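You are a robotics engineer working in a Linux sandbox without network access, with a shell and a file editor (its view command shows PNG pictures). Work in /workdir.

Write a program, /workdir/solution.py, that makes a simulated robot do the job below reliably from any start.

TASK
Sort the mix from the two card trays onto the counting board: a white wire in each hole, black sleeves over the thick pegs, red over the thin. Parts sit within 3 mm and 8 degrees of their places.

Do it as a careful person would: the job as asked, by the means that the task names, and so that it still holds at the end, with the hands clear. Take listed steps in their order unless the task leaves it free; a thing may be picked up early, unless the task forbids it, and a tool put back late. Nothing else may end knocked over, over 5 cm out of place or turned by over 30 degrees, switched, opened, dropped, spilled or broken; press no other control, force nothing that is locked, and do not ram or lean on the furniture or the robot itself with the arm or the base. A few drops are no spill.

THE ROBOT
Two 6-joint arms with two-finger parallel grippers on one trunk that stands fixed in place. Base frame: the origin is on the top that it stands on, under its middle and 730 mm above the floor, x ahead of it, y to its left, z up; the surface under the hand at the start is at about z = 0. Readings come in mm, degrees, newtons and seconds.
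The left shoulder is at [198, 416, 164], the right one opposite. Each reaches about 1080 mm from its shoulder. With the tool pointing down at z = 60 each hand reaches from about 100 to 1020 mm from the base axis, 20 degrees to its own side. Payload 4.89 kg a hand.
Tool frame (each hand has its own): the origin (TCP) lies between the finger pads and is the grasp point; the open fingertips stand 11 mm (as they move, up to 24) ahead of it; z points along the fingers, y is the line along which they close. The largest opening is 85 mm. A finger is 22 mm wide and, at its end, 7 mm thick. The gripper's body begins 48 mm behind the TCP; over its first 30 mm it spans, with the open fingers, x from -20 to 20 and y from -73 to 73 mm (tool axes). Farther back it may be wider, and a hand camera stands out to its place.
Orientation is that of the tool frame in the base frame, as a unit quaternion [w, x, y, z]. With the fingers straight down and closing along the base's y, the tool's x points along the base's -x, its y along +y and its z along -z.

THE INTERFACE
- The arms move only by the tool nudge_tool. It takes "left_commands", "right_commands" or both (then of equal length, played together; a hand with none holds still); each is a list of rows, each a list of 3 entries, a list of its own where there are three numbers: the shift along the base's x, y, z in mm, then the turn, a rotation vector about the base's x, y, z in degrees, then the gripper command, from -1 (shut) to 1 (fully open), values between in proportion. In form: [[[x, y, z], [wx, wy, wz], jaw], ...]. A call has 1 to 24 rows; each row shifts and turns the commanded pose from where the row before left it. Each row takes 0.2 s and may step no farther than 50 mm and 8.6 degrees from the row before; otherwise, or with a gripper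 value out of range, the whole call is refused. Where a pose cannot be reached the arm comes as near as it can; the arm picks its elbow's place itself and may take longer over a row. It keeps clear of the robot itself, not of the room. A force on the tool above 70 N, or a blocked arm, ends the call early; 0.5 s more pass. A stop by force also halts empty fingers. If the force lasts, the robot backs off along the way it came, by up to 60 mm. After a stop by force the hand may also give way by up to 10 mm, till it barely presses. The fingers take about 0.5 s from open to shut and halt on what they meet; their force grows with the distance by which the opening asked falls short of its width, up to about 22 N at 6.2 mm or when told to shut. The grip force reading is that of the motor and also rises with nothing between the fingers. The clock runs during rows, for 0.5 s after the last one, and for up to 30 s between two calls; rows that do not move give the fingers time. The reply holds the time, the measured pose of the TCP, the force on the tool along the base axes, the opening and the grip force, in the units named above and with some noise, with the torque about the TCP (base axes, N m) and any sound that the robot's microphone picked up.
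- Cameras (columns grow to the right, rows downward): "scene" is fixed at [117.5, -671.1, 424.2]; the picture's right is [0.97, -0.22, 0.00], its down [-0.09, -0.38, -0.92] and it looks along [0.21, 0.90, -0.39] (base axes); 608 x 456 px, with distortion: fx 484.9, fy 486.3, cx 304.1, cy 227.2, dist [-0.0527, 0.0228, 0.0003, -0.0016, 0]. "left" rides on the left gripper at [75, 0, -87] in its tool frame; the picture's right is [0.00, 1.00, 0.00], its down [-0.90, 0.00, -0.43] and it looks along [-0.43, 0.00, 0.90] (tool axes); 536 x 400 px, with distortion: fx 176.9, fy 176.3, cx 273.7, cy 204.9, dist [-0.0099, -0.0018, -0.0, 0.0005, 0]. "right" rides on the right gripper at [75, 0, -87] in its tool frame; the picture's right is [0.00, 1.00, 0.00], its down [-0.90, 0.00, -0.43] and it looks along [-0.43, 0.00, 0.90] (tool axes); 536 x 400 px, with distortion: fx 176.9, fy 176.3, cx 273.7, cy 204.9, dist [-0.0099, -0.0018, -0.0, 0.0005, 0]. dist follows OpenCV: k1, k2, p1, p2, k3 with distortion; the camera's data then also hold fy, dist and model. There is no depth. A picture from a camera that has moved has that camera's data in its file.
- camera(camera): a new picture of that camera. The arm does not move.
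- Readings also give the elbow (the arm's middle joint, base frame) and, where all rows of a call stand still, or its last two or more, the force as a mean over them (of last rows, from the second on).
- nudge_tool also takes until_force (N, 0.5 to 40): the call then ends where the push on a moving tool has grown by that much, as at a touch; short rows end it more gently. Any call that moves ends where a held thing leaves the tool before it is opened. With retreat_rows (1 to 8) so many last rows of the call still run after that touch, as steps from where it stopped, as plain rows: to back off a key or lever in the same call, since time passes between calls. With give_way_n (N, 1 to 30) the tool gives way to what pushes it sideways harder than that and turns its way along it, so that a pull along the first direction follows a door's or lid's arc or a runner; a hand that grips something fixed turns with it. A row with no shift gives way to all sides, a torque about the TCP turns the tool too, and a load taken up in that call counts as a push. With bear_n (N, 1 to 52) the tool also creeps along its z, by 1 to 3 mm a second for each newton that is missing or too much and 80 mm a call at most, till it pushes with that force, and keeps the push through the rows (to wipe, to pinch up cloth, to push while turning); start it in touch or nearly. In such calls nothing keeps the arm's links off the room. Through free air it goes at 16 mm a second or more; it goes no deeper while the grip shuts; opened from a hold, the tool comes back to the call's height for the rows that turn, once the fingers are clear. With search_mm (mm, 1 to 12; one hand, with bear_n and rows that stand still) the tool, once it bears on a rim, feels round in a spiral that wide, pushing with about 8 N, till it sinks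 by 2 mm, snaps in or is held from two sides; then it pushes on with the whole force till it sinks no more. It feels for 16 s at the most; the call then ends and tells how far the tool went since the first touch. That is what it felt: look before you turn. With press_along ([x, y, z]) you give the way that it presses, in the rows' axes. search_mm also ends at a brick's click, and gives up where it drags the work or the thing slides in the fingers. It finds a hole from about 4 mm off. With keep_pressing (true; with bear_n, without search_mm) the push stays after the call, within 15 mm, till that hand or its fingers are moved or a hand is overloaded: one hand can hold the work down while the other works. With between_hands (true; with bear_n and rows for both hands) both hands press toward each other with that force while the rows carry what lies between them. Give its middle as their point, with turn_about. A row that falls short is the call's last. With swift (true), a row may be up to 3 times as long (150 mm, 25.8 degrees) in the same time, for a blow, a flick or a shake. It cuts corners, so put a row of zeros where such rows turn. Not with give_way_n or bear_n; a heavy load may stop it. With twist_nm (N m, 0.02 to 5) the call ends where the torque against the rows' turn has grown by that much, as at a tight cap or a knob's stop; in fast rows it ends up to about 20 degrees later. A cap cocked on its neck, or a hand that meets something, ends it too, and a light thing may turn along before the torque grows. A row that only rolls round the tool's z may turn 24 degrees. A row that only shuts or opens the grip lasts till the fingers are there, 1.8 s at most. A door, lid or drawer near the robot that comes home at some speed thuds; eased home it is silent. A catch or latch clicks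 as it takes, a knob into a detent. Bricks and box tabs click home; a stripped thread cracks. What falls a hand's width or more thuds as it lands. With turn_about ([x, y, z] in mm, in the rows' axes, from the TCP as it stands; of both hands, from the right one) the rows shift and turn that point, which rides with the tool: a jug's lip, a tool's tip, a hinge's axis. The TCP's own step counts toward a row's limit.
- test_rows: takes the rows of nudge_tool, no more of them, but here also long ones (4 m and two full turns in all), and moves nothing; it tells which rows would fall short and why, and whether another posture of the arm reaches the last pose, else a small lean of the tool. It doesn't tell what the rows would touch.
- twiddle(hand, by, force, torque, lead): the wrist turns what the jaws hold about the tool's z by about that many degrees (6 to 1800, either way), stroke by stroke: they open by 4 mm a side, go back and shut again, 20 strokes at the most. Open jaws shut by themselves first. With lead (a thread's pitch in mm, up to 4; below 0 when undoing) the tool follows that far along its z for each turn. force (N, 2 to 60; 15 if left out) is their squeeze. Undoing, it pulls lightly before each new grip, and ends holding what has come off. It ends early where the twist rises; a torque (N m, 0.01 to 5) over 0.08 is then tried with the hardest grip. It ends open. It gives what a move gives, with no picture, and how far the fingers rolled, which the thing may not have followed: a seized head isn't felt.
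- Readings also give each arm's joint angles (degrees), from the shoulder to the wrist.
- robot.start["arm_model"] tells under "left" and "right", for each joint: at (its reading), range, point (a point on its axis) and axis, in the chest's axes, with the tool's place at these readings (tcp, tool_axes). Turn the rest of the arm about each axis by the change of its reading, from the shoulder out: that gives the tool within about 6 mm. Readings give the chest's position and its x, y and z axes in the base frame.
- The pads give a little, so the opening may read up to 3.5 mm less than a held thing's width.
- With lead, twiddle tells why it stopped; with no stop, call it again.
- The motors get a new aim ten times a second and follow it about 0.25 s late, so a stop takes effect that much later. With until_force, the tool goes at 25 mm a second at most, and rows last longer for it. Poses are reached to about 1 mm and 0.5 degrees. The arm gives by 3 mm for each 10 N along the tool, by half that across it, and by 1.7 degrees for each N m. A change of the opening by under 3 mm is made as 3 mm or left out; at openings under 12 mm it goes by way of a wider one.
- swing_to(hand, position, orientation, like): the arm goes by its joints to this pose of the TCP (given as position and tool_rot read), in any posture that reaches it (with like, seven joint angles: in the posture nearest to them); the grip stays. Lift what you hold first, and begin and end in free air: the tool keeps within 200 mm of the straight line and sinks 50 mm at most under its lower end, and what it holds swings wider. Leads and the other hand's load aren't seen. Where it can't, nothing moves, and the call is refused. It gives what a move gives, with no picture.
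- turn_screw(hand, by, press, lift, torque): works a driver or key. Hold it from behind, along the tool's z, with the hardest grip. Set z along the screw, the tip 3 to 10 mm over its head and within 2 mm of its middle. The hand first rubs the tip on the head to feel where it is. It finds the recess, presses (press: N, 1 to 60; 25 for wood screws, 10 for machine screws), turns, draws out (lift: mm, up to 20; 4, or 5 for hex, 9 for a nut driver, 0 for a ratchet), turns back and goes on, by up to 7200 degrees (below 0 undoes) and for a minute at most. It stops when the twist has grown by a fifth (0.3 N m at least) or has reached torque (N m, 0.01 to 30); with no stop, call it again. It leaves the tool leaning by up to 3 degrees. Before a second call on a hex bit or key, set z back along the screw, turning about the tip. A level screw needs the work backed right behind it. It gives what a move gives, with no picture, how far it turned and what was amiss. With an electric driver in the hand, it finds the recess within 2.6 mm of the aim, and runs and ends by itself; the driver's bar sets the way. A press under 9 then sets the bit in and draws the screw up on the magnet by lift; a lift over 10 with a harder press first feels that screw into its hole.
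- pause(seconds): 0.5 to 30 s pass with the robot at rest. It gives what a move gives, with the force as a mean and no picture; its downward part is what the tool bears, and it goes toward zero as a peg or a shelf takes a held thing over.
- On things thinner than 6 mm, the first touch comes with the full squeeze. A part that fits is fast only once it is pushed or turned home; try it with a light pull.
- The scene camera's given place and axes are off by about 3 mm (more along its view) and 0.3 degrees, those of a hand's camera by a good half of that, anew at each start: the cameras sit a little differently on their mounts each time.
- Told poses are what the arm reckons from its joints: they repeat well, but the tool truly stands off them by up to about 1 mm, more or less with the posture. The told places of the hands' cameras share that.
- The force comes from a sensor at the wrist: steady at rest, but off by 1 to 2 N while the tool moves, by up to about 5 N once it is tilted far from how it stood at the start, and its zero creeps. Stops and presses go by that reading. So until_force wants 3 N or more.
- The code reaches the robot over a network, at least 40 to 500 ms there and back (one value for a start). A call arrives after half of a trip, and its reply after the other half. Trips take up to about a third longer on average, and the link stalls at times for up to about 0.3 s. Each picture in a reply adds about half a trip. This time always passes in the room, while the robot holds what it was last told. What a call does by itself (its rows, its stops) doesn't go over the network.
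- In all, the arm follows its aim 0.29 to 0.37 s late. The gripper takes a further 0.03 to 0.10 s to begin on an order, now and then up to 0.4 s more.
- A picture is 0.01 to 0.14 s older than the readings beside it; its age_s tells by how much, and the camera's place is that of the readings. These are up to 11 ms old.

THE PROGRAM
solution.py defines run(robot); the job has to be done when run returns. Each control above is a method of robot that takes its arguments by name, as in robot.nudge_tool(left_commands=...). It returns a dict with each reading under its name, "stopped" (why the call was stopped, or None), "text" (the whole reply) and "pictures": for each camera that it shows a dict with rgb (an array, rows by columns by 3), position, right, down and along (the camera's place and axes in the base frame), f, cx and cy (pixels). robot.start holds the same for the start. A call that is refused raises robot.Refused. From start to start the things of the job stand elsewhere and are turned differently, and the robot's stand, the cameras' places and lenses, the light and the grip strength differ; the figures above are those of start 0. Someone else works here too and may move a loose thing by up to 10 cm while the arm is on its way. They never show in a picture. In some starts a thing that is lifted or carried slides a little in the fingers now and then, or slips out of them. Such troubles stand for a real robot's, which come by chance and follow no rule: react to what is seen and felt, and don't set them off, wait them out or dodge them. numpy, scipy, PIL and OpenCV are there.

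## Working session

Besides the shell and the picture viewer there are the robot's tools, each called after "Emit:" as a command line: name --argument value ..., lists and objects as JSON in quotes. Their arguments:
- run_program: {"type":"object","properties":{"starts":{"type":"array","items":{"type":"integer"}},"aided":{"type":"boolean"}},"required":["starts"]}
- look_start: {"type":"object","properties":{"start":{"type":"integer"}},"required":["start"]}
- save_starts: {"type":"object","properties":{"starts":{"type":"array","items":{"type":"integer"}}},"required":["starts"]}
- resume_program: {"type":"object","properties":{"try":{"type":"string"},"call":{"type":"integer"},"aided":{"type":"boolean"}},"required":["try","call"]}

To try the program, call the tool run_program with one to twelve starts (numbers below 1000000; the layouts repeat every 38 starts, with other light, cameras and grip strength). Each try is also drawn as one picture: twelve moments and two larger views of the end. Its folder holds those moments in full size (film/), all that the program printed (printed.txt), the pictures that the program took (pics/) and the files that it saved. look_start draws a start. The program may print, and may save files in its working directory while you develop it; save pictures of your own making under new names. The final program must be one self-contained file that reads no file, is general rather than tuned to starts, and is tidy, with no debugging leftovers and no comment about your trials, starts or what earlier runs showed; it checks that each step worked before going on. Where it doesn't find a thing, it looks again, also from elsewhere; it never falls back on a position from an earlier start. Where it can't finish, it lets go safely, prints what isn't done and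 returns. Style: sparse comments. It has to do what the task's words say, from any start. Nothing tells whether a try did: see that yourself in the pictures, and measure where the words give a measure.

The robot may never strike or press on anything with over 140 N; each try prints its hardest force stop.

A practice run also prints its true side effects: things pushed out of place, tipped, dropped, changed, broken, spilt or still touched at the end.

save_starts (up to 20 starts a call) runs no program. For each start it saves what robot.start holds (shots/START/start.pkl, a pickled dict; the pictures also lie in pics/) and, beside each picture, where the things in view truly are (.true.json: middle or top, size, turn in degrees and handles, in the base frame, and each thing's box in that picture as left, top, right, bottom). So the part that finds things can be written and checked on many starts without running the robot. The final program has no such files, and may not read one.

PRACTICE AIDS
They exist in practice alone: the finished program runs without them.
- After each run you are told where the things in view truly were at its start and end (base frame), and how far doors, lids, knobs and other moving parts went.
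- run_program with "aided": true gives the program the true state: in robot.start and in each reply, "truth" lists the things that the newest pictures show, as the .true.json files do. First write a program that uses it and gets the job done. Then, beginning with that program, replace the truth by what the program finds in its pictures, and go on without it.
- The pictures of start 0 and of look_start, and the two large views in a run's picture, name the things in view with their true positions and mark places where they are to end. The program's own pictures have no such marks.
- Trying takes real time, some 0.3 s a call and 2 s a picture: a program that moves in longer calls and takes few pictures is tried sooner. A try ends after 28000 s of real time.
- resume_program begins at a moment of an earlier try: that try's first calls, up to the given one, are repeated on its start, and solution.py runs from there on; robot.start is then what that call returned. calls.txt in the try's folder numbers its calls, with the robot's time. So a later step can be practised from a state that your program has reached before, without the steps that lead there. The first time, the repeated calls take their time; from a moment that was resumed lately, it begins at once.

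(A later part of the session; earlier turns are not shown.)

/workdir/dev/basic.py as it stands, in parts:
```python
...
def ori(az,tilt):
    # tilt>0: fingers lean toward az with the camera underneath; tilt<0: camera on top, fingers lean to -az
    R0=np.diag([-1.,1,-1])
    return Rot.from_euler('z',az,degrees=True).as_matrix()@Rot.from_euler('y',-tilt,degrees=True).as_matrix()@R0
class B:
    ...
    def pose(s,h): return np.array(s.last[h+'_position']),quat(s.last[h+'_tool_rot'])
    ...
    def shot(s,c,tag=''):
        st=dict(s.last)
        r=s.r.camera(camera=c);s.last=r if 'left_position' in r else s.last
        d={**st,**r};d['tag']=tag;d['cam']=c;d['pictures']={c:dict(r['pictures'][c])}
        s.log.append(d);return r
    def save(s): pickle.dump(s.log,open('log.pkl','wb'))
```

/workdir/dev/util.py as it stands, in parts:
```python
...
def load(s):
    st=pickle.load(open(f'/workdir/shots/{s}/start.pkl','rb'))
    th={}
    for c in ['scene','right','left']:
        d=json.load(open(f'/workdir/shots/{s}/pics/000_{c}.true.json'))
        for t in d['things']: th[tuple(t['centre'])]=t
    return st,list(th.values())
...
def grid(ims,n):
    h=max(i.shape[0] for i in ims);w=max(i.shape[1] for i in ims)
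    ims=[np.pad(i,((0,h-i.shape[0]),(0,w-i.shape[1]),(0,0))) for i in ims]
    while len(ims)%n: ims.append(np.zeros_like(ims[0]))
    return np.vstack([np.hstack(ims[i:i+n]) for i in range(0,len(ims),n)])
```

```bash
cd /workdir; sed -e 's/ None \[\] .*//' -e "s/'name'.*'centre'//" runs/006_start0/printed.txt | cut -c1-210 | awk 'NR<=30 || (NR>=46 && NR<=58) || (NR>=72 && NR<=90)'
```

```text
right t 1.4 to [380.  60. 200.] err [0.1 0.1 0.3] [ 0.   -0.11  0.  ] F [0.1, 0.3, 0.1] w 85.3 0.1
right t 3.8 to [380.   0. 120.] err [ 0.4  0.3 -0.5] [-0.14  0.2   0.08] F [0.7, -0.4, 0.6] w 21.6 0.1
right t 5.1 to [3.805e+02 2.000e-01 1.198e+02] err [-0.06  0.07 -0.32] [0. 0. 0.] F [0.3, -0.4, 0.4] w 21.6 0.1
right t 6.3 to [380.5   0.  119.7] err [-0.05  0.07  0.82] [0. 0. 0.] F [0.4, -0.7, 0.3] w 21.6 0.1
right t 7.6 to [381.1   0.6 120.1] err [ 0.25 -0.07 -0.65] [0. 0. 0.] F [0.3, -0.1, 0.4] w 21.6 0.1
right t 8.8 to [3.807e+02 2.000e-01 1.195e+02] err [ 0.33 -0.49 -0.12] [0. 0. 0.] F [0.5, -1.0, 0.6] w 21.6 0.1
0.3 [381.0, -0.3, 119.4] 10.0
0.3 [381.0, -0.3, 119.4] 11.2
0.3 [381.0, -0.3, 119.4] 12.4
0 [381.0, -0.3, 119.4] 13.6
0 [381.0, -0.3, 119.4] 14.8
1 [382.5, 0.4, 119.4] 16.1
0 [382.5, 0.4, 119.4] 17.3
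[382.5, 0.6, 114.0] 18.9
[382.3, 0.4, 108.0] 20.5
[382.6, 0.7, 101.7] 22.2
right t 24.1 to [ 290.6 -158.6   70.3] err [-0.03 -1.1  -0.48] [ 0.33 -0.02  0.16] F [0.4, -1.3, 0.2] w 12.7 0.1
right t 25.3 to [ 290.6 -158.6   70.3] err [0.47 0.2  0.52] [ 0.15  0.1  -0.02] F [0.8, -0.9, 0.6] w 12.7 0.0
right t 27.4 to [ 290.6 -158.6   34.3] err [-0.63 -0.4  -0.08] [-0.42 -0.08 -0.16] F [0.6, -1.4, 0.8] w 12.7 0.0
right t 30.1 to [ 290.6 -158.6   27.3] err [0.17 0.4  3.12] [ 0.02 -0.22 -0.04] F [0.3, -1.5, 1.1] w 12.7 0.1 stopped in row 9 (right hand): the force on the tool changed by as much as was asked; the commanded 
right t 31.7 to [ 290.8 -158.2   30.4] err [0. 0. 0.] [0. 0. 0.] F [0.6, -1.6, 1.1] w 12.7 0.1
right t 33.3 to [ 290.8 -158.2   31.1] err [0.2 0.1 0.5] [0. 0. 0.] F [0.0, -1.3, 0.8] w 12.7 0.0
right t 35.8 to [ 291.  -158.1   31.6] err [-0.1  0.   0. ] [0. 0. 0.] F [0.1, -1.4, 0.5] w 2.4 16.6
   TRUTH {: [300.0, -160.0, 13.0], 'size': [2.0, 2.0, 58.0], 'yaw': 64.0, 'tilt': 90, 'foot_top_z': [12.0, 15.0]} expected [ 300.  -160.    13.2]
right t 38.0 to [ 290.9 -158.1   61.6] err [-0.5 -1.2 -0.2] [0. 0. 0.] F [0.6, -0.5, -0.1] w 2.4 16.5
   TRUTH {: [300.0, -161.0, 43.0], 'size': [2.0, 2.0, 58.0], 'yaw': 64.0, 'tilt': 90, 'foot_top_z': [42.0, 45.0]} expected [ 299.5 -161.2   43. ]
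right t 40.0 to [ 290.4 -159.3  151.4] err [0.4 0.4 0.4] [ 0.03 -0.   -0.11] F [0.4, -1.2, 0.1] w 2.4 16.7
right t 42.2 to [360.   0. 150.] err [-0.5  0.5 -0.3] [-0.1   0.05  0.12] F [0.6, -0.4, -0.1] w 2.4 16.5
right t 45.7 to [350.  50. 150.] err [ 1.5 -5.  -0.7] [-2.59  0.05  7.57] F [0.1, -0.9, 0.4] w 2.4 16.8
right t 46.9 to [418.8  94.5 112.2] err [-65.26 -49.88  36.99] [-14.88  29.19  45.82] F [0.2, -0.2, 1.1] w 2.4 16.6
right t 124.9 to [350.  50. 150.] err [-0.3 -0.4  0.4] [ 0.46 -0.1   0.14] F [-0.3, 0.8, 0.3] w 11.9 0.1
right t 128.9 to [360. -60. 150.] err [0.6 0.1 0.1] [-0.11 -0.46 -0.11] F [0.1, 0.5, -0.1] w 11.9 0.2
right t 131.1 to [ 363.  -137.9   70.3] err [-0.16 -0.34  0.22] [0.09 0.21 0.01] F [0.6, 0.9, 0.8] w 21.9 0.0
right t 132.4 to [ 363.  -137.9   70.3] err [0.34 0.46 0.02] [-0.04 -0.07 -0.06] F [-0.4, 0.7, 0.6] w 21.9 0.1
right t 134.6 to [ 363.  -137.9   34.3] err [ 0.04 -0.34  0.12] [-0.1  -0.22 -0.1 ] F [-0.3, -0.4, 1.1] w 21.9 0.2
right t 137.5 to [ 363.  -137.9   27.3] err [ 0.24 -0.24  3.02] [-0.06 -0.11  0.08] F [0.2, 0.8, 1.1] w 21.9 0.0 stopped in row 10 (right hand): the force on the tool changed by as much as was asked; the comman
right t 139.1 to [ 363.2 -138.1   30.3] err [0.1 0.  0. ] [0.1  0.04 0.03] F [-0.2, 0.5, 1.1] w 21.9 0.2
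right t 140.7 to [ 363.3 -138.1   31. ] err [-0.3 -0.1  0.2] [0. 0. 0.] F [-0.1, 0.9, 1.1] w 21.9 0.1
right t 143.3 to [ 363.  -138.2   31.2] err [0.1 0.  0.4] [ 0.15  0.32 -0.07] F [0.7, 1.5, 2.6] w 8.1 21.5
   TRUTH {: [375.0, -128.0, 11.0], 'size': [11.0, 12.0, 29.0], 'yaw': -62.0, 'tilt': 94, 'foot_top_z': [3.0, 18.0]} expected [ 372.  -130.     9.7]
right t 145.5 to [ 363.1 -138.2   61.6] err [-0.3 -0.4 -0.3] [-0.09  0.23 -0.02] F [-0.5, 0.3, 0.4] w 8.1 22.0
   TRUTH {: [375.0, -128.0, 40.0], 'size': [11.0, 12.0, 29.0], 'yaw': -62.0, 'tilt': 94, 'foot_top_z': [32.0, 48.0]} expected [ 371.6 -130.4   39.4]
right t 147.7 to [ 362.8 -138.6  151.3] err [0.6 0.4 0.3] [0. 0. 0.] F [-0.3, -0.9, 0.0] w 8.1 22.2
   TRUTH {: [456.0, 33.0, 6.0], 'size': [11.0, 12.0, 29.0], 'yaw': 75.0, 'tilt': 90, 'foot_top_z': [0.0, 11.0]} expected [434.8  53.1  62. ]
right t 224.9 to [391.   46.2  99. ] err [ 0.85 -1.2  -1.4 ] [-0.07 -0.42  0.52] F [0.5, 0.5, 2.3] w 21.3 0.1
right t 226.2 to [350.  50. 150.] err [ 35.8  -5.  -43.1] [-0.53 -0.34  0.51] F [-0.7, 0.5, 1.1] w 21.3 0.1
   TRUTH {: [456.0, 33.0, 6.0], 'size': [11.0, 12.0, 29.0], 'yaw': 75.0, 'tilt': 90, 'foot_top_z': [0.0, 11.0]} expected [434.8  53.1  62. ]
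right t 229.3 to [350.  50. 150.] err [-0.2 -0.3  0. ] [ 0.21  0.18 -0.1 ] F [-0.1, 0.8, 0.2] w 21.3 0.1
right t 233.3 to [360. -60. 150.] err [ 0.8  0.5 -0.2] [0.23 0.   0.34] F [0.3, 0.5, 0.4] w 21.3 0.1
right t 236.0 to [ 349.7 -198.6   70.3] err [-0.4   0.44  0.52] [ 0.14 -0.04 -0.36] F [0.8, -1.2, -0.1] w 17.3 0.0
right t 237.2 to [ 349.7 -198.6   70.3] err [-0.2   0.14 -0.38] [ 0.08 -0.07  0.27] F [1.4, -0.6, 0.6] w 17.3 0.1
right t 239.3 to [ 349.7 -198.6   34.3] err [0.9  0.14 1.42] [-0.32 -0.22 -0.45] F [2.5, 0.0, 4.6] w 17.6 0.4
right t 242.1 to [ 349.7 -198.6   27.3] err [-0.5  -0.76  3.22] [ 0.11 -0.08  0.17] F [1.0, -0.7, 0.8] w 17.3 0.0 stopped in row 9 (right hand): the force on the tool changed by as much as was asked; the comman
right t 243.7 to [ 349.2 -199.4   30.5] err [0. 0. 0.] [0. 0. 0.] F [0.9, -1.0, 0.8] w 17.3 0.1
right t 245.3 to [ 349.2 -199.4   31.2] err [ 0.1 -0.1  0.3] [0. 0. 0.] F [1.3, -0.2, 0.1] w 17.3 0.1
right t 247.8 to [ 349.3 -199.5   31.5] err [0. 0. 0.] [0. 0. 0.] F [1.4, -0.1, 0.2] w 7.3 22.2
   TRUTH {: [351.0, -202.0, 8.0], 'size': [7.0, 8.0, 23.0], 'yaw': 37.0, 'tilt': 90, 'foot_top_z': [3.0, 12.0]} expected [ 356.  -207.     7.7]
right t 249.9 to [ 349.3 -199.5   61.5] err [-0.1  0.1  0.2] [0. 0. 0.] F [0.8, -0.7, -0.6] w 7.3 21.8
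   TRUTH {: [351.0, -202.0, 38.0], 'size': [7.0, 8.0, 23.0], 'yaw': 37.0, 'tilt': 90, 'foot_top_z': [34.0, 42.0]} expected [ 355.9 -206.9   37.9]
right t 251.9 to [ 349.2 -199.4  151.7] err [-0.1 -0.5 -0.4] [-0.12  0.18 -0.17] F [0.7, -0.4, -0.1] w 7.3 21.8
right t 253.9 to [360.   0. 150.] err [ 0.4  1.7 -0.6] [0.04 0.25 0.05] F [0.3, 0.3, 0.8] w 7.3 22.0
right t 256.7 to [350.  50. 150.] err [ 1.4 -6.8  0.6] [-3.82  0.81  7.85] F [-0.5, 0.8, 0.6] w 7.3 21.4
```

```bash
cd /workdir; cat >> dev/basic.py <<'E'
Z=np.array([0,0,1.])
def ik(h,p,R):
    M=np.array([1,1. if h=='right' else -1.,1]);p=p*M;x=R[:,0]*M;z=R[:,2]*M
    W=p-242*z-np.array([60,-420,164.]);rho=np.hypot(*W[:2])
    q1=np.arctan2(W[1],W[0])-np.arcsin(134/rho)
    r=np.array([np.cos(q1),np.sin(q1),0]);l=np.cross(Z,r)
    q5=np.arccos(z@l);ph=np.arctan2(-z@r,-z[2]);u=r*np.cos(ph)-Z*np.sin(ph)
    V=W-100*u;a,b=V@r,V[2];c=(a*a+b*b-425**2-392**2)/(2*425*392)
    q3=np.arccos(c);q2=np.arctan2(a,b)-np.arctan2(392*np.sin(q3),425+392*c)
    return np.array([q1,q2,q3,q2+q3-ph,q5,np.arctan2(-x@np.cross(z,u),-x@u)])
def fk(h,q):
    M=np.array([1,1. if h=='right' else -1.,1])
    r=np.array([np.cos(q[0]),np.sin(q[0]),0]);l=np.cross(Z,r);ph=q[1]+q[2]-q[3]
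    V=np.array([60,-420,164.])+425*(np.sin(q[1])*r+np.cos(q[1])*Z)+392*(np.sin(q[1]+q[2])*r+np.cos(q[1]+q[2])*Z)
    u=r*np.cos(ph)-Z*np.sin(ph);d=-Z*np.cos(ph)-r*np.sin(ph);z=d*np.sin(q[4])+l*np.cos(q[4])
    x=-u*np.cos(q[5])-np.cross(z,u)*np.sin(q[5]);p=V+134*l+100*u+242*z
    return p*M,np.c_[x*M,np.cross(z*M,x*M),z*M]
class C(B):
    def __init__(s,robot):
        B.__init__(s,robot);s.cmd={h:s.pose(h) for h in s.jaw}
    def play(s,h,poses,hold=0,tag='',**kw):
        rows=[];p0,R0=s.cmd[h]
        for p,R in poses:
            rows.append([(p-p0).tolist(),Rot.from_matrix(R@R0.T).as_rotvec(degrees=True).tolist(),s.jaw[h]]);p0,R0=p,R
        rows+=[[[0,0,0],[0,0,0],s.jaw[h]]]*hold;s.cmd[h]=(p0,R0)
        for i in range(0,len(rows),24):
            s.last=s.r.nudge_tool(**{h+'_commands':rows[i:i+24]},**kw)
            if s.last['stopped']: s.cmd[h]=s.pose(h);break
        p1,R1=s.pose(h)
        print(h[0],tag,s.last['t'],'to',p0.round(1),'err',(p1-p0).round(1),Rot.from_matrix(R1@R0.T).as_rotvec(degrees=True).round(1),'F',s.last[h+'_force'],'w',s.last[h+'_gripper_width'],s.last[h+'_grip_force'],(s.last['stopped'] or '')[:70])
    def line(s,h,p,step=45,**kw):
        p0,R0=s.cmd[h];n=int(max(1,np.ceil(np.linalg.norm(p-p0)/step)))
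        s.play(h,[(p0+(p-p0)*(i+1)/n,R0) for i in range(n)],**kw)
    def joint(s,h,p,R,**kw):
        qa,qb=ik(h,*s.cmd[h]),ik(h,p,R);n=1
        while True:
            ps=[fk(h,qa+(qb-qa)*i/n) for i in range(n+1)]
            if all(np.linalg.norm(a[0]-b[0])<45 and Rot.from_matrix(a[1]@b[1].T).magnitude()<np.radians(8.3) for a,b in zip(ps,ps[1:])): break
            n+=1
        print('  lowest',min(a[0][2] for a in ps).round(),np.degrees(qb).round());s.play(h,ps[1:],**kw)
    def grip(s,h,w):
        s.jaw[h]=max(-1,w/42.5-1);s.play(h,[],hold=3,tag=f'grip {w}')
def truth(b,r,near):
    t=min(r['truth']['things'] if isinstance(r['truth'],dict) else r['truth'],key=lambda t:np.linalg.norm(np.array(t['centre'])-near))
    print('   TRUTH',t['name'][:5],t['centre'],t['yaw'],t['tilt'],'diff',np.round(t['centre']-near,1))
E
cat dev/basic.py > solution.py; cat >> solution.py <<'E'
def run(robot):
    b=C(robot);h='right'
    b.joint(h,np.array([380,0,200.]),ori(0,0))
    th=30
    for name,c,az,Ln,dia,back,w,tgt in [('wire',(300,-160,13.2),-8.5,58,2.4,20,0,(437.3,95,34)),('black',(372.4,-130.2,9.7),43,29,11.5,8,9,(383.3,95,34.5)),('black',(233,-144,9.7),101,29,11.5,8,7,(383.3,137,34.5)),('red',(356.7,-207.2,7.7),127.8,23,7.5,4.5,4,(333.3,137,30)),('red',(248,-78,7.7),63,23,7.5,4.5,0,(333.3,179,30))]:
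        print('=====',name)
        a=np.array([np.cos(np.radians(az)),np.sin(np.radians(az)),0]);R=ori(az,th);c=np.array(c)
        corner=c-a*(Ln/2-back);corner[2]=4.
        p=corner-R@[11,0,24]
        b.jaw[h]=(dia+12)/42.5-1
        b.joint(h,p+100*Z,R);b.line(h,p+25*Z);b.shot(h,name+' over')
        b.line(h,p+3*Z)
        b.line(h,p-3*Z,step=.6,until_force=3,tag='floor')
        b.line(h,b.pose(h)[0]+Z*.7,hold=2);b.shot(h,name+' down')
        b.grip(h,w);r=b.shot(h,name+' shut');truth(b,r,c)
        p1,R1=b.pose(h);mid=R1.T@(c-p1);tip=R1.T@(c+a*Ln/2-p1)
        b.line(h,p1+30*Z,step=10);r=b.shot(h,name+' up');p1,R1=b.pose(h);truth(b,r,p1+R1@mid)
        b.line(h,p1+90*Z)
        R2=ori(180,th-90)
        q=np.array(tgt)-R2@tip
        b.joint(h,q+90*Z-[40,0,0],R2);b.line(h,q+30*Z);r=b.shot(h,name+' 30');p1,R1=b.pose(h);truth(b,r,p1+R1@mid)
        b.line(h,q+4*Z,hold=2);r=b.shot(h,name+' 4');p1,R1=b.pose(h);truth(b,r,p1+R1@mid)
        for dz in [-2,-6,-10,-13]:
            b.line(h,q+dz*Z,step=.8,until_force=4)
            if b.last['stopped']: break
        r=b.shot(h,name+' in');p1,R1=b.pose(h);truth(b,r,p1+R1@mid)
        b.grip(h,dia+10);r=b.shot(h,name+' open');truth(b,r,p1+R1@mid)
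        b.line(h,p1-25*R2[:,2]+15*Z);b.line(h,p1-40*R2[:,2]+80*Z);r=b.shot(h,name+' away');truth(b,r,p1+R1@mid)
    b.save()
E
```

```text
(no output)
```

Emit:
run_program --starts '[0]' --aided true

```text
start 0: the program ran to its end; ended at 214 s after 134 calls; force stops 0; side effects: none; picture: runs/007_start0/film.png
truly, at the start (base frame, mm): white wire offcut middle [288.0, 544.0, 13.0], turned -169.0 degrees; black rubber sleeve middle [352.0, 556.0, 10.0], turned -150.0 degrees; red plastic sleeve middle [365.0, 493.0, 8.0], turned -150.0 degrees; white wire offcut middle [296.0, 480.0, 13.0], turned 8.0 degrees; black rubber sleeve middle [374.0, 426.0, 10.0], turned -150.0 degrees; black rubber sleeve middle [227.0, 503.0, 10.0], turned -150.0 degrees; white wire offcut middle [311.0, 416.0, 13.0], turned -170.0 degrees; red plastic sleeve middle [239.0, 426.0, 8.0], turned -150.0 degrees; red plastic sleeve middle [248.0, -78.0, 8.0], turned 7.0 degrees; white wire offcut middle [311.0, -95.0, 13.0], turned 7.0 degrees; black rubber sleeve middle [372.0, -130.0, 10.0], turned 7.0 degrees; black rubber sleeve middle [233.0, -144.0, 10.0], turned 7.0 degrees; white wire offcut middle [300.0, -160.0, 13.0], turned 167.0 degrees; red plastic sleeve middle [356.0, -207.0, 8.0], turned 7.0 degrees; white wire offcut middle [284.0, -220.0, 13.0], turned -10.0 degrees; black rubber sleeve middle [220.0, -211.0, 10.0], turned 7.0 degrees
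truly, at the end (base frame, mm): white wire offcut middle [288.0, 544.0, 13.0], turned -169.0 degrees; black rubber sleeve middle [352.0, 556.0, 10.0], turned -150.0 degrees; red plastic sleeve middle [365.0, 493.0, 8.0], turned -150.0 degrees; white wire offcut middle [296.0, 480.0, 13.0], turned 8.0 degrees; black rubber sleeve middle [374.0, 426.0, 10.0], turned -150.0 degrees; black rubber sleeve middle [227.0, 503.0, 10.0], turned -150.0 degrees; white wire offcut middle [311.0, 416.0, 13.0], turned -170.0 degrees; red plastic sleeve middle [239.0, 426.0, 8.0], turned -150.0 degrees; red plastic sleeve middle [248.0, -78.0, 8.0], turned -144.0 degrees; white wire offcut middle [311.0, -95.0, 13.0], turned -157.0 degrees; black rubber sleeve middle [383.0, 95.0, 29.0], turned 16.0 degrees; black rubber sleeve middle [233.0, -144.0, 10.0], turned -142.0 degrees; white wire offcut middle [437.0, 95.0, 43.0], turned -1.0 degrees; red plastic sleeve middle [356.0, -207.0, 8.0], turned -142.0 degrees; white wire offcut middle [284.0, -220.0, 13.0], turned -17.0 degrees; black rubber sleeve middle [220.0, -211.0, 10.0], turned 166.0 degrees
 16.0 180 diff [ 22.2 -25.  -20.1]
===== red
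  lowest 130.0 [ 29. -22. 154. 157.  74. -30.]
r  173.1 to [243.7 -86.4 130.3] err [ 28.5 -13.6  25.8] [4.7 0.1 1.9] F [-0.9, 1.9, 0.8] w 18.1 0.1 
r  174.5 to [243.7 -86.4  55.3] err [ 28.  -13.9  33.5] [4.6 0.2 2. ] F [-1.1, 1.4, 1.2] w 18.1 0.0 
r  176.3 to [243.7 -86.4  33.3] err [ 28.1 -13.9  55.7] [4.6 0.2 2.1] F [-0.5, 1.1, 0.8] w 18.1 0.1 
r floor 179.5 to [243.7 -86.4  27.3] err [ 28.1 -13.9  61.7] [4.6 0.2 2. ] F [-1.0, 1.6, 1.1] w 18.1 0.0 
r  181.4 to [ 271.8 -100.3   89.7] err [ 27.9 -13.7  61.1] [4.7 0.1 2.1] F [-0.3, 1.6, 1.1] w 18.1 0.1 
r grip 0 183.7 to [ 271.8 -100.3   89.7] err [ 27.9 -13.7  61. ] [4.7 0.1 2.1] F [-0.3, 1.3, 0.9] w 0.0 18.0 
   TRUTH red p [248.0, -78.0, 8.0] -144.0 90 diff [0.  0.  0.3]
r  187.3 to [ 299.7 -114.   180.7] err [ 28.2 -13.9  61.7] [4.6 0.2 2. ] F [-1.0, 1.7, 1.3] w 0.0 17.6 
   TRUTH white [311.0, -95.0, 13.0] -157.0 90 diff [ 35.1  -2.9 -86.5]
r  189.7 to [ 327.9 -127.9  332.4] err [ 28.4 -13.8  61.3] [4.6 0.2 2. ] F [-0.3, 1.6, 1.1] w 0.0 17.8 
  lowest 132.0 [ 89.  37.  94. 132. 150. -92.]
r  194.4 to [146.9 235.3 131.8] err [ 28.  -13.8  61.8] [-2.1  4.2 -2. ] F [0.1, -0.2, 1.0] w 0.0 17.5 
r  195.7 to [186.9 235.3  71.8] err [ 29.2 -14.4  61.7] [-2.1  3.9 -2.1] F [0.3, -1.5, 1.5] w 0.0 17.4 
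   TRUTH black [383.0, 95.0, 29.0] 16.0 180 diff [ 23.8 -63.7 -96.5]
r  197.9 to [186.9 235.3  45.8] err [ 28.6 -14.   61.2] [-2.1  3.9 -2.1] F [0.3, -1.2, 0.9] w 0.0 17.5 
   TRUTH black [383.0, 95.0, 29.0] 16.0 180 diff [ 24.4 -64.1 -70. ]
r  201.1 to [186.9 235.3  39.8] err [ 28.6 -14.1  61.1] [-2.   3.9 -2. ] F [-0.1, -0.5, 1.3] w 0.0 17.7 
r  203.3 to [186.9 235.3  35.8] err [ 28.8 -14.1  61. ] [-2.   3.9 -2. ] F [-0.1, -1.0, 1.4] w 0.0 17.4 
r  205.3 to [186.9 235.3  31.8] err [ 28.7 -13.9  60.9] [-2.1  3.9 -2.1] F [0.0, -1.4, 1.6] w 0.0 17.7 
r  207.2 to [186.9 235.3  28.8] err [ 28.6 -14.2  60.7] [-2.1  3.9 -2.1] F [0.1, -0.8, 1.3] w 0.0 17.6 
   TRUTH black [383.0, 95.0, 29.0] 16.0 180 diff [ 24.4 -63.9 -52.5]
r grip 17.5 209.6 to [186.9 235.3  28.8] err [ 28.6 -14.2  60.8] [-2.1  3.9 -2.1] F [-0.1, -1.0, 0.7] w 18.1 0.1 
   TRUTH black [383.0, 95.0, 29.0] 16.0 180 diff [ 24.4 -63.9 -52.5]
r  211.6 to [193.8 221.1 117. ] err [ 28.1 -14.   60.8] [-2.   3.9 -2. ] F [-0.4, -1.1, 0.4] w 18.1 0.1 
r  213.0 to [180.9 221.1 189.5] err [ 28.3 -14.3  60.5] [-2.  4. -2.] F [0.2, -0.5, 0.5] w 18.1 0.0 
   TRUTH black [383.0, 95.0, 29.0] 16.0 180 diff [ 24.4 -63.9 -52.5]
```

```bash
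cd /workdir; d=$(ls -d runs/*_start0 | tail -1); echo $d; grep -v "lowest" $d/printed.txt | awk '/=====|TRUTH|grip|floor|stopped/ || /to \[(4|3)[0-9.]* +(9|1)[0-9.]* +[2-9][0-9]\./' | cut -c1-150
```

```text
runs/007_start0
===== wire
r floor 9.3 to [ 288.7 -158.3   27.3] err [0.5 0.2 3.2] [-0.1  0.   0.1] F [-0.1, -0.9, 1.2] w 14.9 0.1 stopped in row 8 (right hand): the force on th
r grip 0 13.3 to [ 289.2 -158.1   31.2] err [-0.4  0.2  0. ] [0. 0. 0.] F [0.3, -1.0, 0.5] w 2.4 15.9 
   TRUTH white [300.0, -160.0, 13.0] 18.0 90 diff [ 0.   0.  -0.2]
   TRUTH white [300.0, -160.0, 43.0] 19.0 90 diff [ 0.   0.3 -0.2]
   TRUTH white [437.0, 94.0, 93.0] -1.0 180 diff [-0.4 -1.   0.2]
r  27.2 to [419.3  94.5  78.4] err [-0.2  0.2  0.2] [ 0.3  0.1 -0.2] F [0.7, -2.0, 1.6] w 2.4 16.8 
   TRUTH white [437.0, 94.0, 67.0] -1.0 180 diff [-0.1 -1.1 -0.2]
r  30.4 to [419.3  94.5  72.4] err [-0.1 -0.1 -0.5] [ 0.3  0.1 -0.2] F [-0.1, -0.5, 1.7] w 2.4 16.2 
r  32.4 to [419.3  94.5  68.4] err [-0.1  0.2 -0.4] [ 0.3  0.1 -0.2] F [0.5, -1.1, 2.0] w 2.4 16.8 
r  34.4 to [419.3  94.5  64.4] err [-0.2  0.1 -0.4] [ 0.2  0.1 -0.4] F [0.4, -1.0, 1.1] w 2.4 16.3 
r  36.2 to [419.3  94.5  61.4] err [-0.1  0.3 -0.9] [ 0.2  0.1 -0.4] F [0.2, -1.4, 0.5] w 2.4 16.9 
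   TRUTH white [437.0, 94.0, 49.0] -1.0 180 diff [-0.2 -1.1 -0.1]
r grip 12.4 38.7 to [419.3  94.5  61.4] err [-0.1  0.3 -0.8] [ 0.2  0.1 -0.4] F [0.0, -1.2, 1.1] w 11.9 0.1 
   TRUTH white [437.0, 95.0, 43.0] -1.0 180 diff [-0.2 -0.1 -6.1]
r  40.6 to [397.5  94.8  88. ] err [-0.5  0.1 -0.4] [ 0.4 -0.  -0.2] F [1.3, -0.8, 0.8] w 11.9 0.1 
   TRUTH white [437.0, 95.0, 43.0] -1.0 180 diff [-0.2 -0.1 -6.1]
===== black
r floor 53.2 to [ 365.8 -136.3   27.3] err [-0.  -0.4  2.9] [-0.   0.2 -0.1] F [-0.5, 0.5, 1.7] w 24.0 0.0 stopped in row 7 (right hand): the force on
r grip 9 57.5 to [ 365.8 -136.7   30.9] err [-0.1 -0.1  0.3] [0. 0. 0.] F [0.0, 0.4, 1.2] w 9.7 6.7 
   TRUTH black [372.0, -131.0, 10.0] -53.0 90 diff [-0.4 -0.8  0.3]
   TRUTH black [372.0, -131.0, 40.0] -53.0 90 diff [-0.2 -1.   0.2]
r  68.6 to [361.9  95.3  88.5] err [0.2 0.9 0. ] [ 0.   0.1 -0.3] F [0.2, -1.2, 0.9] w 9.7 6.4 
   TRUTH black [383.0, 96.0, 79.0] 2.0 180 diff [-0.5  0.1  0. ]
r  70.8 to [361.9  95.3  62.5] err [-0.3  0.7  0.2] [-0.   0.1 -0.2] F [0.0, -0.8, 0.7] w 9.7 6.3 
   TRUTH black [383.0, 96.0, 54.0] 2.0 180 diff [-0.   0.3  0.8]
r  74.0 to [361.9  95.3  56.5] err [-0.4  0.4 -0.1] [ 0.1  0.1 -0.1] F [-0.5, -0.7, 1.1] w 9.7 6.3 
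r  76.2 to [361.9  95.3  52.5] err [-0.4  0.2  1.3] [-0.  -0.  -0.2] F [0.4, -0.5, 2.1] w 9.7 5.9 stopped in row 5 (right hand): the force on the tool
   TRUTH black [383.0, 95.0, 45.0] 2.0 179 diff [ 0.  -0.2  0.7]
r grip 21.5 78.7 to [361.5  95.5  53.8] err [0. 0. 0.] [0.1 0.1 0.1] F [-0.1, -0.4, 1.4] w 21.3 0.1 
   TRUTH black [383.0, 95.0, 29.0] 16.0 180 diff [  0.   -0.2 -15.3]
r  80.5 to [339.8  95.5  81.3] err [-0.1  0.   0.2] [0. 0. 0.] F [0.4, -1.0, 0.7] w 21.3 0.0 
   TRUTH black [383.0, 95.0, 29.0] 16.0 180 diff [  0.   -0.2 -15.3]
===== black
r floor 93.1 to [ 234.7 -152.8   27.3] err [ 0.2  0.4 28.6] [ 0.2 -0.1 -0. ] F [-0.7, 1.2, 0.6] w 24.0 0.1 
r grip 7 97.2 to [ 234.9 -152.4   56.6] err [-0.1  0.5 28.7] [ 0.2 -0.1 -0. ] F [-0.6, 1.7, 0.4] w 6.5 0.1 
   TRUTH black [233.0, -144.0, 10.0] -142.0 90 diff [0.  0.  0.3]
   TRUTH black [233.0, -144.0, 10.0] -142.0 90 diff [ -0.   -0.1 -58.7]
r  107.9 to [307.6 137.4  86.9] err [ 0.7  1.  29.2] [0.  0.3 0. ] F [0.6, -1.1, 0.9] w 6.5 0.0 
   TRUTH black [383.0, 95.0, 29.0] 16.0 180 diff [ -0.9 -43.  -78.8]
r  110.1 to [307.6 137.4  60.9] err [ 0.6  0.6 28.7] [0.  0.1 0. ] F [0.5, -1.2, 1.8] w 6.5 0.0 
   TRUTH black [383.0, 95.0, 29.0] 16.0 180 diff [ -0.8 -42.6 -52.6]
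r  113.3 to [307.6 137.4  54.9] err [ 0.2  0.5 28.3] [0.  0.1 0. ] F [0.4, -1.5, 2.2] w 6.5 0.0 
r  115.3 to [307.6 137.4  50.9] err [ 0.2  0.7 28.5] [0.1 0.1 0.1] F [0.3, -1.0, 1.2] w 6.5 0.0 
r  117.3 to [307.6 137.4  46.9] err [ 0.2  0.6 29.1] [0.  0.1 0. ] F [0.2, -0.6, 0.9] w 6.5 0.1 
r  119.2 to [307.6 137.4  43.9] err [ 0.2  0.7 28.5] [-0.1  0.1  0.1] F [-0.2, -1.0, 1.7] w 6.5 0.1 
   TRUTH black [383.0, 95.0, 29.0] 16.0 180 diff [ -0.4 -42.8 -35.4]
r grip 21.5 121.5 to [307.6 137.4  43.9] err [ 0.2  0.7 28.6] [0.  0.1 0. ] F [-0.3, -1.2, 1.4] w 21.6 0.1 
   TRUTH black [383.0, 95.0, 29.0] 16.0 180 diff [ -0.4 -42.8 -35.4]
   TRUTH black [383.0, 95.0, 29.0] 16.0 180 diff [ -0.4 -42.8 -35.4]
===== red
r floor 136.3 to [ 362.5 -214.7   27.3] err [ 0.7  0.8 29.2] [ 0.1  0.2 -0. ] F [-0.1, 2.0, 1.2] w 18.4 0.0 
r grip 4 140.3 to [ 363.2 -213.9   57.2] err [ 0.3  0.7 28.7] [ 0.1  0.2 -0. ] F [-0.5, 1.7, 0.7] w 2.7 0.0 
   TRUTH red p [356.0, -207.0, 8.0] -142.0 90 diff [-0.7  0.2  0.3]
   TRUTH red p [356.0, -207.0, 8.0] -142.0 90 diff [ -1.4  -0.4 -58.7]
   TRUTH black [383.0, 95.0, 29.0] 16.0 180 diff [ 22.  -24.6 -63.5]
   TRUTH black [383.0, 95.0, 29.0] 16.0 180 diff [ 22.1 -24.8 -37.5]
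   TRUTH black [383.0, 95.0, 29.0] 16.0 180 diff [ 22.2 -25.  -20.1]
r grip 17.5 164.6 to [255.  138.6  37.2] err [ 28.5 -13.5  25.7] [-1.8  3.9 -2.4] F [0.6, -0.6, 0.9] w 18.1 0.1 
   TRUTH black [383.0, 95.0, 29.0] 16.0 180 diff [ 22.2 -25.  -20.1]
   TRUTH black [383.0, 95.0, 29.0] 16.0 180 diff [ 22.2 -25.  -20.1]
===== red
r floor 179.5 to [243.7 -86.4  27.3] err [ 28.1 -13.9  61.7] [4.6 0.2 2. ] F [-1.0, 1.6, 1.1] w 18.1 0.0 
r grip 0 183.7 to [ 271.8 -100.3   89.7] err [ 27.9 -13.7  61. ] [4.7 0.1 2.1] F [-0.3, 1.3, 0.9] w 0.0 18.0 
   TRUTH red p [248.0, -78.0, 8.0] -144.0 90 diff [0.  0.  0.3]
   TRUTH white [311.0, -95.0, 13.0] -157.0 90 diff [ 35.1  -2.9 -86.5]
   TRUTH black [383.0, 95.0, 29.0] 16.0 180 diff [ 23.8 -63.7 -96.5]
   TRUTH black [383.0, 95.0, 29.0] 16.0 180 diff [ 24.4 -64.1 -70. ]
   TRUTH black [383.0, 95.0, 29.0] 16.0 180 diff [ 24.4 -63.9 -52.5]
r grip 17.5 209.6 to [186.9 235.3  28.8] err [ 28.6 -14.2  60.8] [-2.1  3.9 -2.1] F [-0.1, -1.0, 0.7] w 18.1 0.1 
   TRUTH black [383.0, 95.0, 29.0] 16.0 180 diff [ 24.4 -63.9 -52.5]
   TRUTH black [383.0, 95.0, 29.0] 16.0 180 diff [ 24.4 -63.9 -52.5]
```

```bash
cd /workdir; d=runs/007_start0; grep -n -A7 "=====" $d/printed.txt | sed -n '18,26p;36,46p' | cut -c1-150; sed -n 50,58p $d/calls.txt | cut -c1-400; cd dev; python3 -c "
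from util import *
L=pickle.load(open('../runs/007_start0/log.pkl','rb'))
ims=[]
for i in list(range(0,8))+list(range(9,17)):
    im=L[i]['pictures']['right']['rgb'][170:290,233:313];im=cv2.resize((255*(im/255.)**.75).astype(np.uint8),None,fx=3,fy=3,interpolation=cv2.INTER_CUBIC)
    cv2.putText(im,L[i]['tag'],(3,15),0,.5,(255,255,0),1);ims.append(im)
save('a',grid(ims,8))
print(L[18]['text'])
"
```

```text
--
57:===== black
58-  lowest 126.0 [  4. -36. 150. 110.  60. -98.]
59-r  86.9 to [ 234.7 -152.8  130.3] err [0.7 0.5 0.1] [ 0.1 -0.3 -0.1] F [-0.9, 1.2, 0.6] w 24.0 0.1 
60-r  88.3 to [ 234.7 -152.8   55.3] err [0.6 0.4 1.6] [ 0.2 -0.1 -0. ] F [-1.1, 2.1, 1.1] w 24.0 0.2 
61-r  90.1 to [ 234.7 -152.8   33.3] err [ 0.3  0.4 23.4] [ 0.2 -0.1 -0. ] F [-1.3, 1.6, 0.9] w 24.0 0.1 
62-r floor 93.1 to [ 234.7 -152.8   27.3] err [ 0.2  0.4 28.6] [ 0.2 -0.1 -0. ] F [-0.7, 1.2, 0.6] w 24.0 0.1 
63-r  94.8 to [ 234.9 -152.4   56.6] err [-0.1  0.5 28.7] [ 0.2 -0.1 -0. ] F [-0.7, 1.8, 0.9] w 24.0 0.0 
64-r grip 7 97.2 to [ 234.9 -152.4   56.6] err [-0.1  0.5 28.7] [ 0.2 -0.1 -0. ] F [-0.6, 1.7, 0.4] w 6.5 0.1 
--
113:===== red
114-  lowest 130.0 [ 29. -22. 154. 157.  74. -30.]
115-r  173.1 to [243.7 -86.4 130.3] err [ 28.5 -13.6  25.8] [4.7 0.1 1.9] F [-0.9, 1.9, 0.8] w 18.1 0.1 
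116-r  174.5 to [243.7 -86.4  55.3] err [ 28.  -13.9  33.5] [4.6 0.2 2. ] F [-1.1, 1.4, 1.2] w 18.1 0.0 
117-r  176.3 to [243.7 -86.4  33.3] err [ 28.1 -13.9  55.7] [4.6 0.2 2.1] F [-0.5, 1.1, 0.8] w 18.1 0.1 
118-r floor 179.5 to [243.7 -86.4  27.3] err [ 28.1 -13.9  61.7] [4.6 0.2 2. ] F [-1.0, 1.6, 1.1] w 18.1 0.0 
119-r  181.4 to [ 271.8 -100.3   89.7] err [ 27.9 -13.7  61.1] [4.7 0.1 2.1] F [-0.3, 1.6, 1.1] w 18.1 0.1 
120-r grip 0 183.7 to [ 271.8 -100.3   89.7] err [ 27.9 -13.7  61. ] [4.7 0.1 2.1] F [-0.3, 1.3, 0.9] w 0.0 18.0 
50 79.1 s camera
51 80.5 s nudge_tool
52 81.9 s nudge_tool
53 82.3 s camera
54 86.9 s nudge_tool
55 88.3 s nudge_tool
56 88.7 s camera
57 90.1 s nudge_tool
58 93.1 s nudge_tool
taken
```

View /workdir/v/a.png

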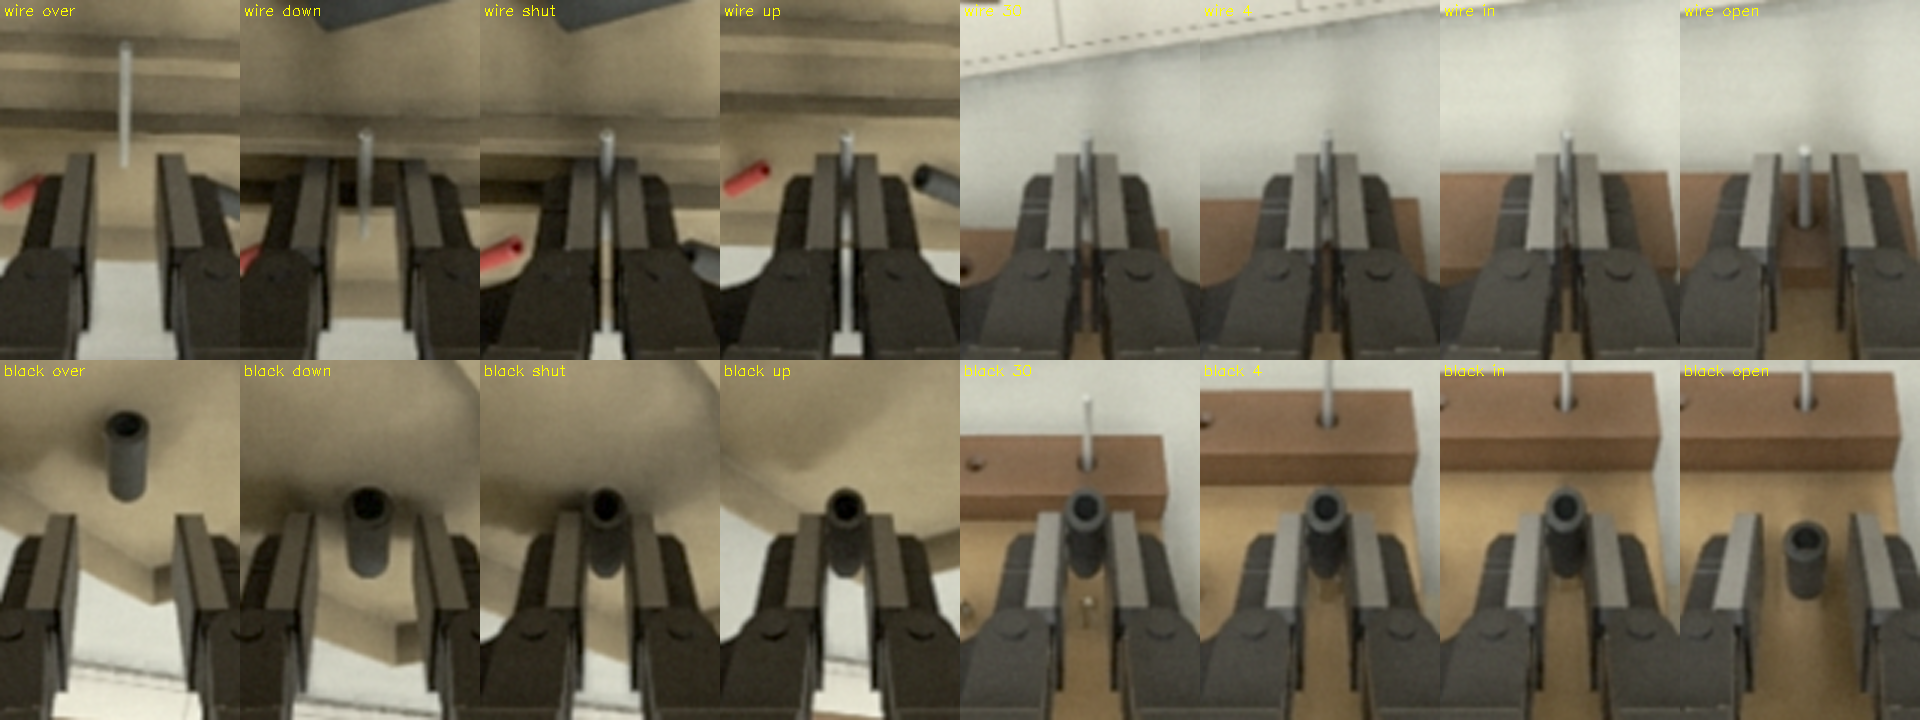

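```bash
cd /workdir; cat dev/basic.py > solution.py; cat >> solution.py <<'E'
def rows_to(b,h,p,R,n=24):
    qa,qb=ik(h,*b.cmd[h]),ik(h,p,R);ps=[fk(h,qa+(qb-qa)*i/n) for i in range(n+1)]
    return [[(c[0]-a[0]).tolist(),Rot.from_matrix(c[1]@a[1].T).as_rotvec(degrees=True).tolist(),1] for a,c in zip(ps,ps[1:])],qa,qb
def run(robot):
    b=C(robot);h='right'
    b.joint(h,np.array([380,0,200.]),ori(0,0))
    for p,R in [([234.7,-152.8,30],ori(101,30)),([243.7,-86.4,30],ori(63,30)),([243.7,-86.4,30],ori(243,30)),([100,-140,30],ori(0,30)),([380,0,100],ori(0,30))]:
        rows,qa,qb=rows_to(b,h,np.array(p,float),R);t=time.time()
        r=robot.test_rows(right_commands=rows);print(np.degrees(qb).round(),r,time.time()-t)
    b.joint(h,np.array([243.7,-86.4,130]),ori(63,30));print(b.last['text'])
E
```

```text
(no output)
```

Emit:
run_program --starts '[0]'

```text
start 0: the program ran to its end; ended at 7 s after 7 calls; force stops 0; side effects: none; picture: runs/008_start0/film.png
truly, at the start (base frame, mm): white wire offcut middle [288.0, 544.0, 13.0], turned -169.0 degrees; black rubber sleeve middle [352.0, 556.0, 10.0], turned -150.0 degrees; red plastic sleeve middle [365.0, 493.0, 8.0], turned -150.0 degrees; white wire offcut middle [296.0, 480.0, 13.0], turned 8.0 degrees; black rubber sleeve middle [374.0, 426.0, 10.0], turned -150.0 degrees; black rubber sleeve middle [227.0, 503.0, 10.0], turned -150.0 degrees; white wire offcut middle [311.0, 416.0, 13.0], turned -170.0 degrees; red plastic sleeve middle [239.0, 426.0, 8.0], turned -150.0 degrees; red plastic sleeve middle [248.0, -78.0, 8.0], turned 7.0 degrees; white wire offcut middle [311.0, -95.0, 13.0], turned 7.0 degrees; black rubber sleeve middle [372.0, -130.0, 10.0], turned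 7.0 degrees; black rubber sleeve middle [233.0, -144.0, 10.0], turned 7.0 degrees; white wire offcut middle [300.0, -160.0, 13.0], turned 167.0 degrees; red plastic sleeve middle [356.0, -207.0, 8.0], turned 7.0 degrees; white wire offcut middle [284.0, -220.0, 13.0], turned -10.0 degrees; black rubber sleeve middle [220.0, -211.0, 10.0], turned 7.0 degrees
truly, at the end (base frame, mm): white wire offcut middle [288.0, 544.0, 13.0], turned -169.0 degrees; black rubber sleeve middle [352.0, 556.0, 10.0], turned -150.0 degrees; red plastic sleeve middle [365.0, 493.0, 8.0], turned -150.0 degrees; white wire offcut middle [296.0, 480.0, 13.0], turned 8.0 degrees; black rubber sleeve middle [374.0, 426.0, 10.0], turned -150.0 degrees; black rubber sleeve middle [227.0, 503.0, 10.0], turned -150.0 degrees; white wire offcut middle [311.0, 416.0, 13.0], turned -170.0 degrees; red plastic sleeve middle [239.0, 426.0, 8.0], turned -150.0 degrees; red plastic sleeve middle [248.0, -78.0, 8.0], turned 7.0 degrees; white wire offcut middle [311.0, -95.0, 13.0], turned 7.0 degrees; black rubber sleeve middle [372.0, -130.0, 10.0], turned 7.0 degrees; black rubber sleeve middle [233.0, -144.0, 10.0], turned 7.0 degrees; white wire offcut middle [300.0, -160.0, 13.0], turned 167.0 degrees; red plastic sleeve middle [356.0, -207.0, 8.0], turned 7.0 degrees; white wire offcut middle [284.0, -220.0, 13.0], turned -10.0 degrees; black rubber sleeve middle [220.0, -211.0, 10.0], turned 7.0 degrees
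t 200.0 [ 38.   6. 105. 112.  90.  38.]
r  1.4 to [380.   0. 200.] err [-0.5  0.2 -0.6] [ 0.1 -0.2 -0. ] F [0.0, 0.3, 0.4] w 85.3 0.1 
[  4. -14. 161. 143.  60. -98.] {'stopped': None, 'text': "right hand would fall short: row 24 (row 24: the arm would meet the robot's body; short by 10.0 mm and 5.0 degrees; no clear posture reaches the last pose from here; it does with the tool turned by [2.0, -13.0, -7.0] degrees about the base axes)", 'right hand would fall short': "row 24 (row 24: the arm would meet the robot's body; short by 10.0 mm and 5.0 degrees; no clear posture reaches the last pose from here; it does with the tool turned by [2.0, -13.0, -7.0] degrees about the base axes)", 'pictures': {}} 0.13303542137145996
[ 29.   9. 161. 196.  74. -30.] {'stopped': None, 'text': "right hand would fall short: row 24 (row 24: the arm would meet the robot's body; short by 11.0 mm and 3.0 degrees; another posture of the arm reaches the last pose)", 'right hand would fall short': "row 24 (row 24: the arm would meet the robot's body; short by 11.0 mm and 3.0 degrees; another posture of the arm reaches the last pose)", 'pictures': {}} 0.12627673149108887
[ 46.  17. 119. 107.  98. 165.] {'stopped': None, 'text': 'every row is in reach', 'every row is in reach': '', 'pictures': {}} 0.12169051170349121
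[ 79.   1. 156. 163. 119.  77.] {'stopped': None, 'text': 'every row is in reach', 'every row is in reach': '', 'pictures': {}} 0.12357234954833984
[ 48.  14. 127. 162. 112.  44.] {'stopped': None, 'text': 'every row is in reach', 'every row is in reach': '', 'pictures': {}} 0.1149444580078125
  lowest 130.0 [ 29. -22. 154. 158.  74. -30.]
r  6.2 to [243.7 -86.4 130. ] err [-0.3  0.4 -0.6] [-0.2 -0.3  0.2] F [0.0, 0.6, 0.4] w 85.3 0.1 
t: 6.2
left_position: [207.1, 920.2, 332.3]
left_tool_rot: [0.0, 0.0, 1.0, 0.0]
left_force: [0.1, -0.1, 0.0]
left_torque: [0.0, 0.0, -0.01]
left_gripper_width: 85.3
left_grip_force: 0.1
left_joint angles: [-88.5, 1.7, 0.0, 90.4, 92.1, 90.0, -88.5]
left_elbow: [67.0, 432.0, 588.9]
right_position: [243.4, -86.0, 129.4]
right_tool_rot: [0.222, -0.507, 0.822, 0.133]
right_force: [0.0, 0.6, 0.4]
right_torque: [-0.12, 0.02, -0.05]
right_gripper_width: 85.3
right_grip_force: 0.1
right_joint angles: [29.5, -21.8, 0.0, 154.0, 157.9, 74.2, -30.1]
right_elbow: [-81.0, -492.0, 559.0]
right joints allow a turn about the tool's z of: [200.0, -140.0]
chest position: [0.0, 0.0, 164.2]
chest axes: [[1.0, -0.0001, 0.0], [0.0001, 1.0, 0.0], [0.0, 0.0, 1.0]]
```

```bash
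cd /workdir; d=$(ls -d runs/*_start0 | tail -1); cut -c1-1100 $d/printed.txt | head -12
```

```text
  lowest 200.0 [ 38.   6. 105. 112.  90.  38.]
r  1.4 to [380.   0. 200.] err [-0.5  0.2 -0.6] [ 0.1 -0.2 -0. ] F [0.0, 0.3, 0.4] w 85.3 0.1 
[  4. -14. 161. 143.  60. -98.] {'stopped': None, 'text': "right hand would fall short: row 24 (row 24: the arm would meet the robot's body; short by 10.0 mm and 5.0 degrees; no clear posture reaches the last pose from here; it does with the tool turned by [2.0, -13.0, -7.0] degrees about the base axes)", 'right hand would fall short': "row 24 (row 24: the arm would meet the robot's body; short by 10.0 mm and 5.0 degrees; no clear posture reaches the last pose from here; it does with the tool turned by [2.0, -13.0, -7.0] degrees about the base axes)", 'pictures': {}} 0.13303542137145996
[ 29.   9. 161. 196.  74. -30.] {'stopped': None, 'text': "right hand would fall short: row 24 (row 24: the arm would meet the robot's body; short by 11.0 mm and 3.0 degrees; another posture of the arm reaches the last pose)", 'right hand would fall short': "row 24 (row 24: the arm would meet the robot's body; short by 11.0 mm and 3.0 degrees; another posture of the arm reaches the last pose)", 'pictures': {}} 0.12627673149108887
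[ 46.  17. 119. 107.  98. 165.] {'stopped': None, 'text': 'every row is in reach', 'every row is in reach': '', 'pictures': {}} 0.12169051170349121
[ 79.   1. 156. 163. 119.  77.] {'stopped': None, 'text': 'every row is in reach', 'every row is in reach': '', 'pictures': {}} 0.12357234954833984
[ 48.  14. 127. 162. 112.  44.] {'stopped': None, 'text': 'every row is in reach', 'every row is in reach': '', 'pictures': {}} 0.1149444580078125
  lowest 130.0 [ 29. -22. 154. 158.  74. -30.]
r  6.2 to [243.7 -86.4 130. ] err [-0.3  0.4 -0.6] [-0.2 -0.3  0.2] F [0.0, 0.6, 0.4] w 85.3 0.1 
t: 6.2
left_position: [207.1, 920.2, 332.3]
left_tool_rot: [0.0, 0.0, 1.0, 0.0]
```

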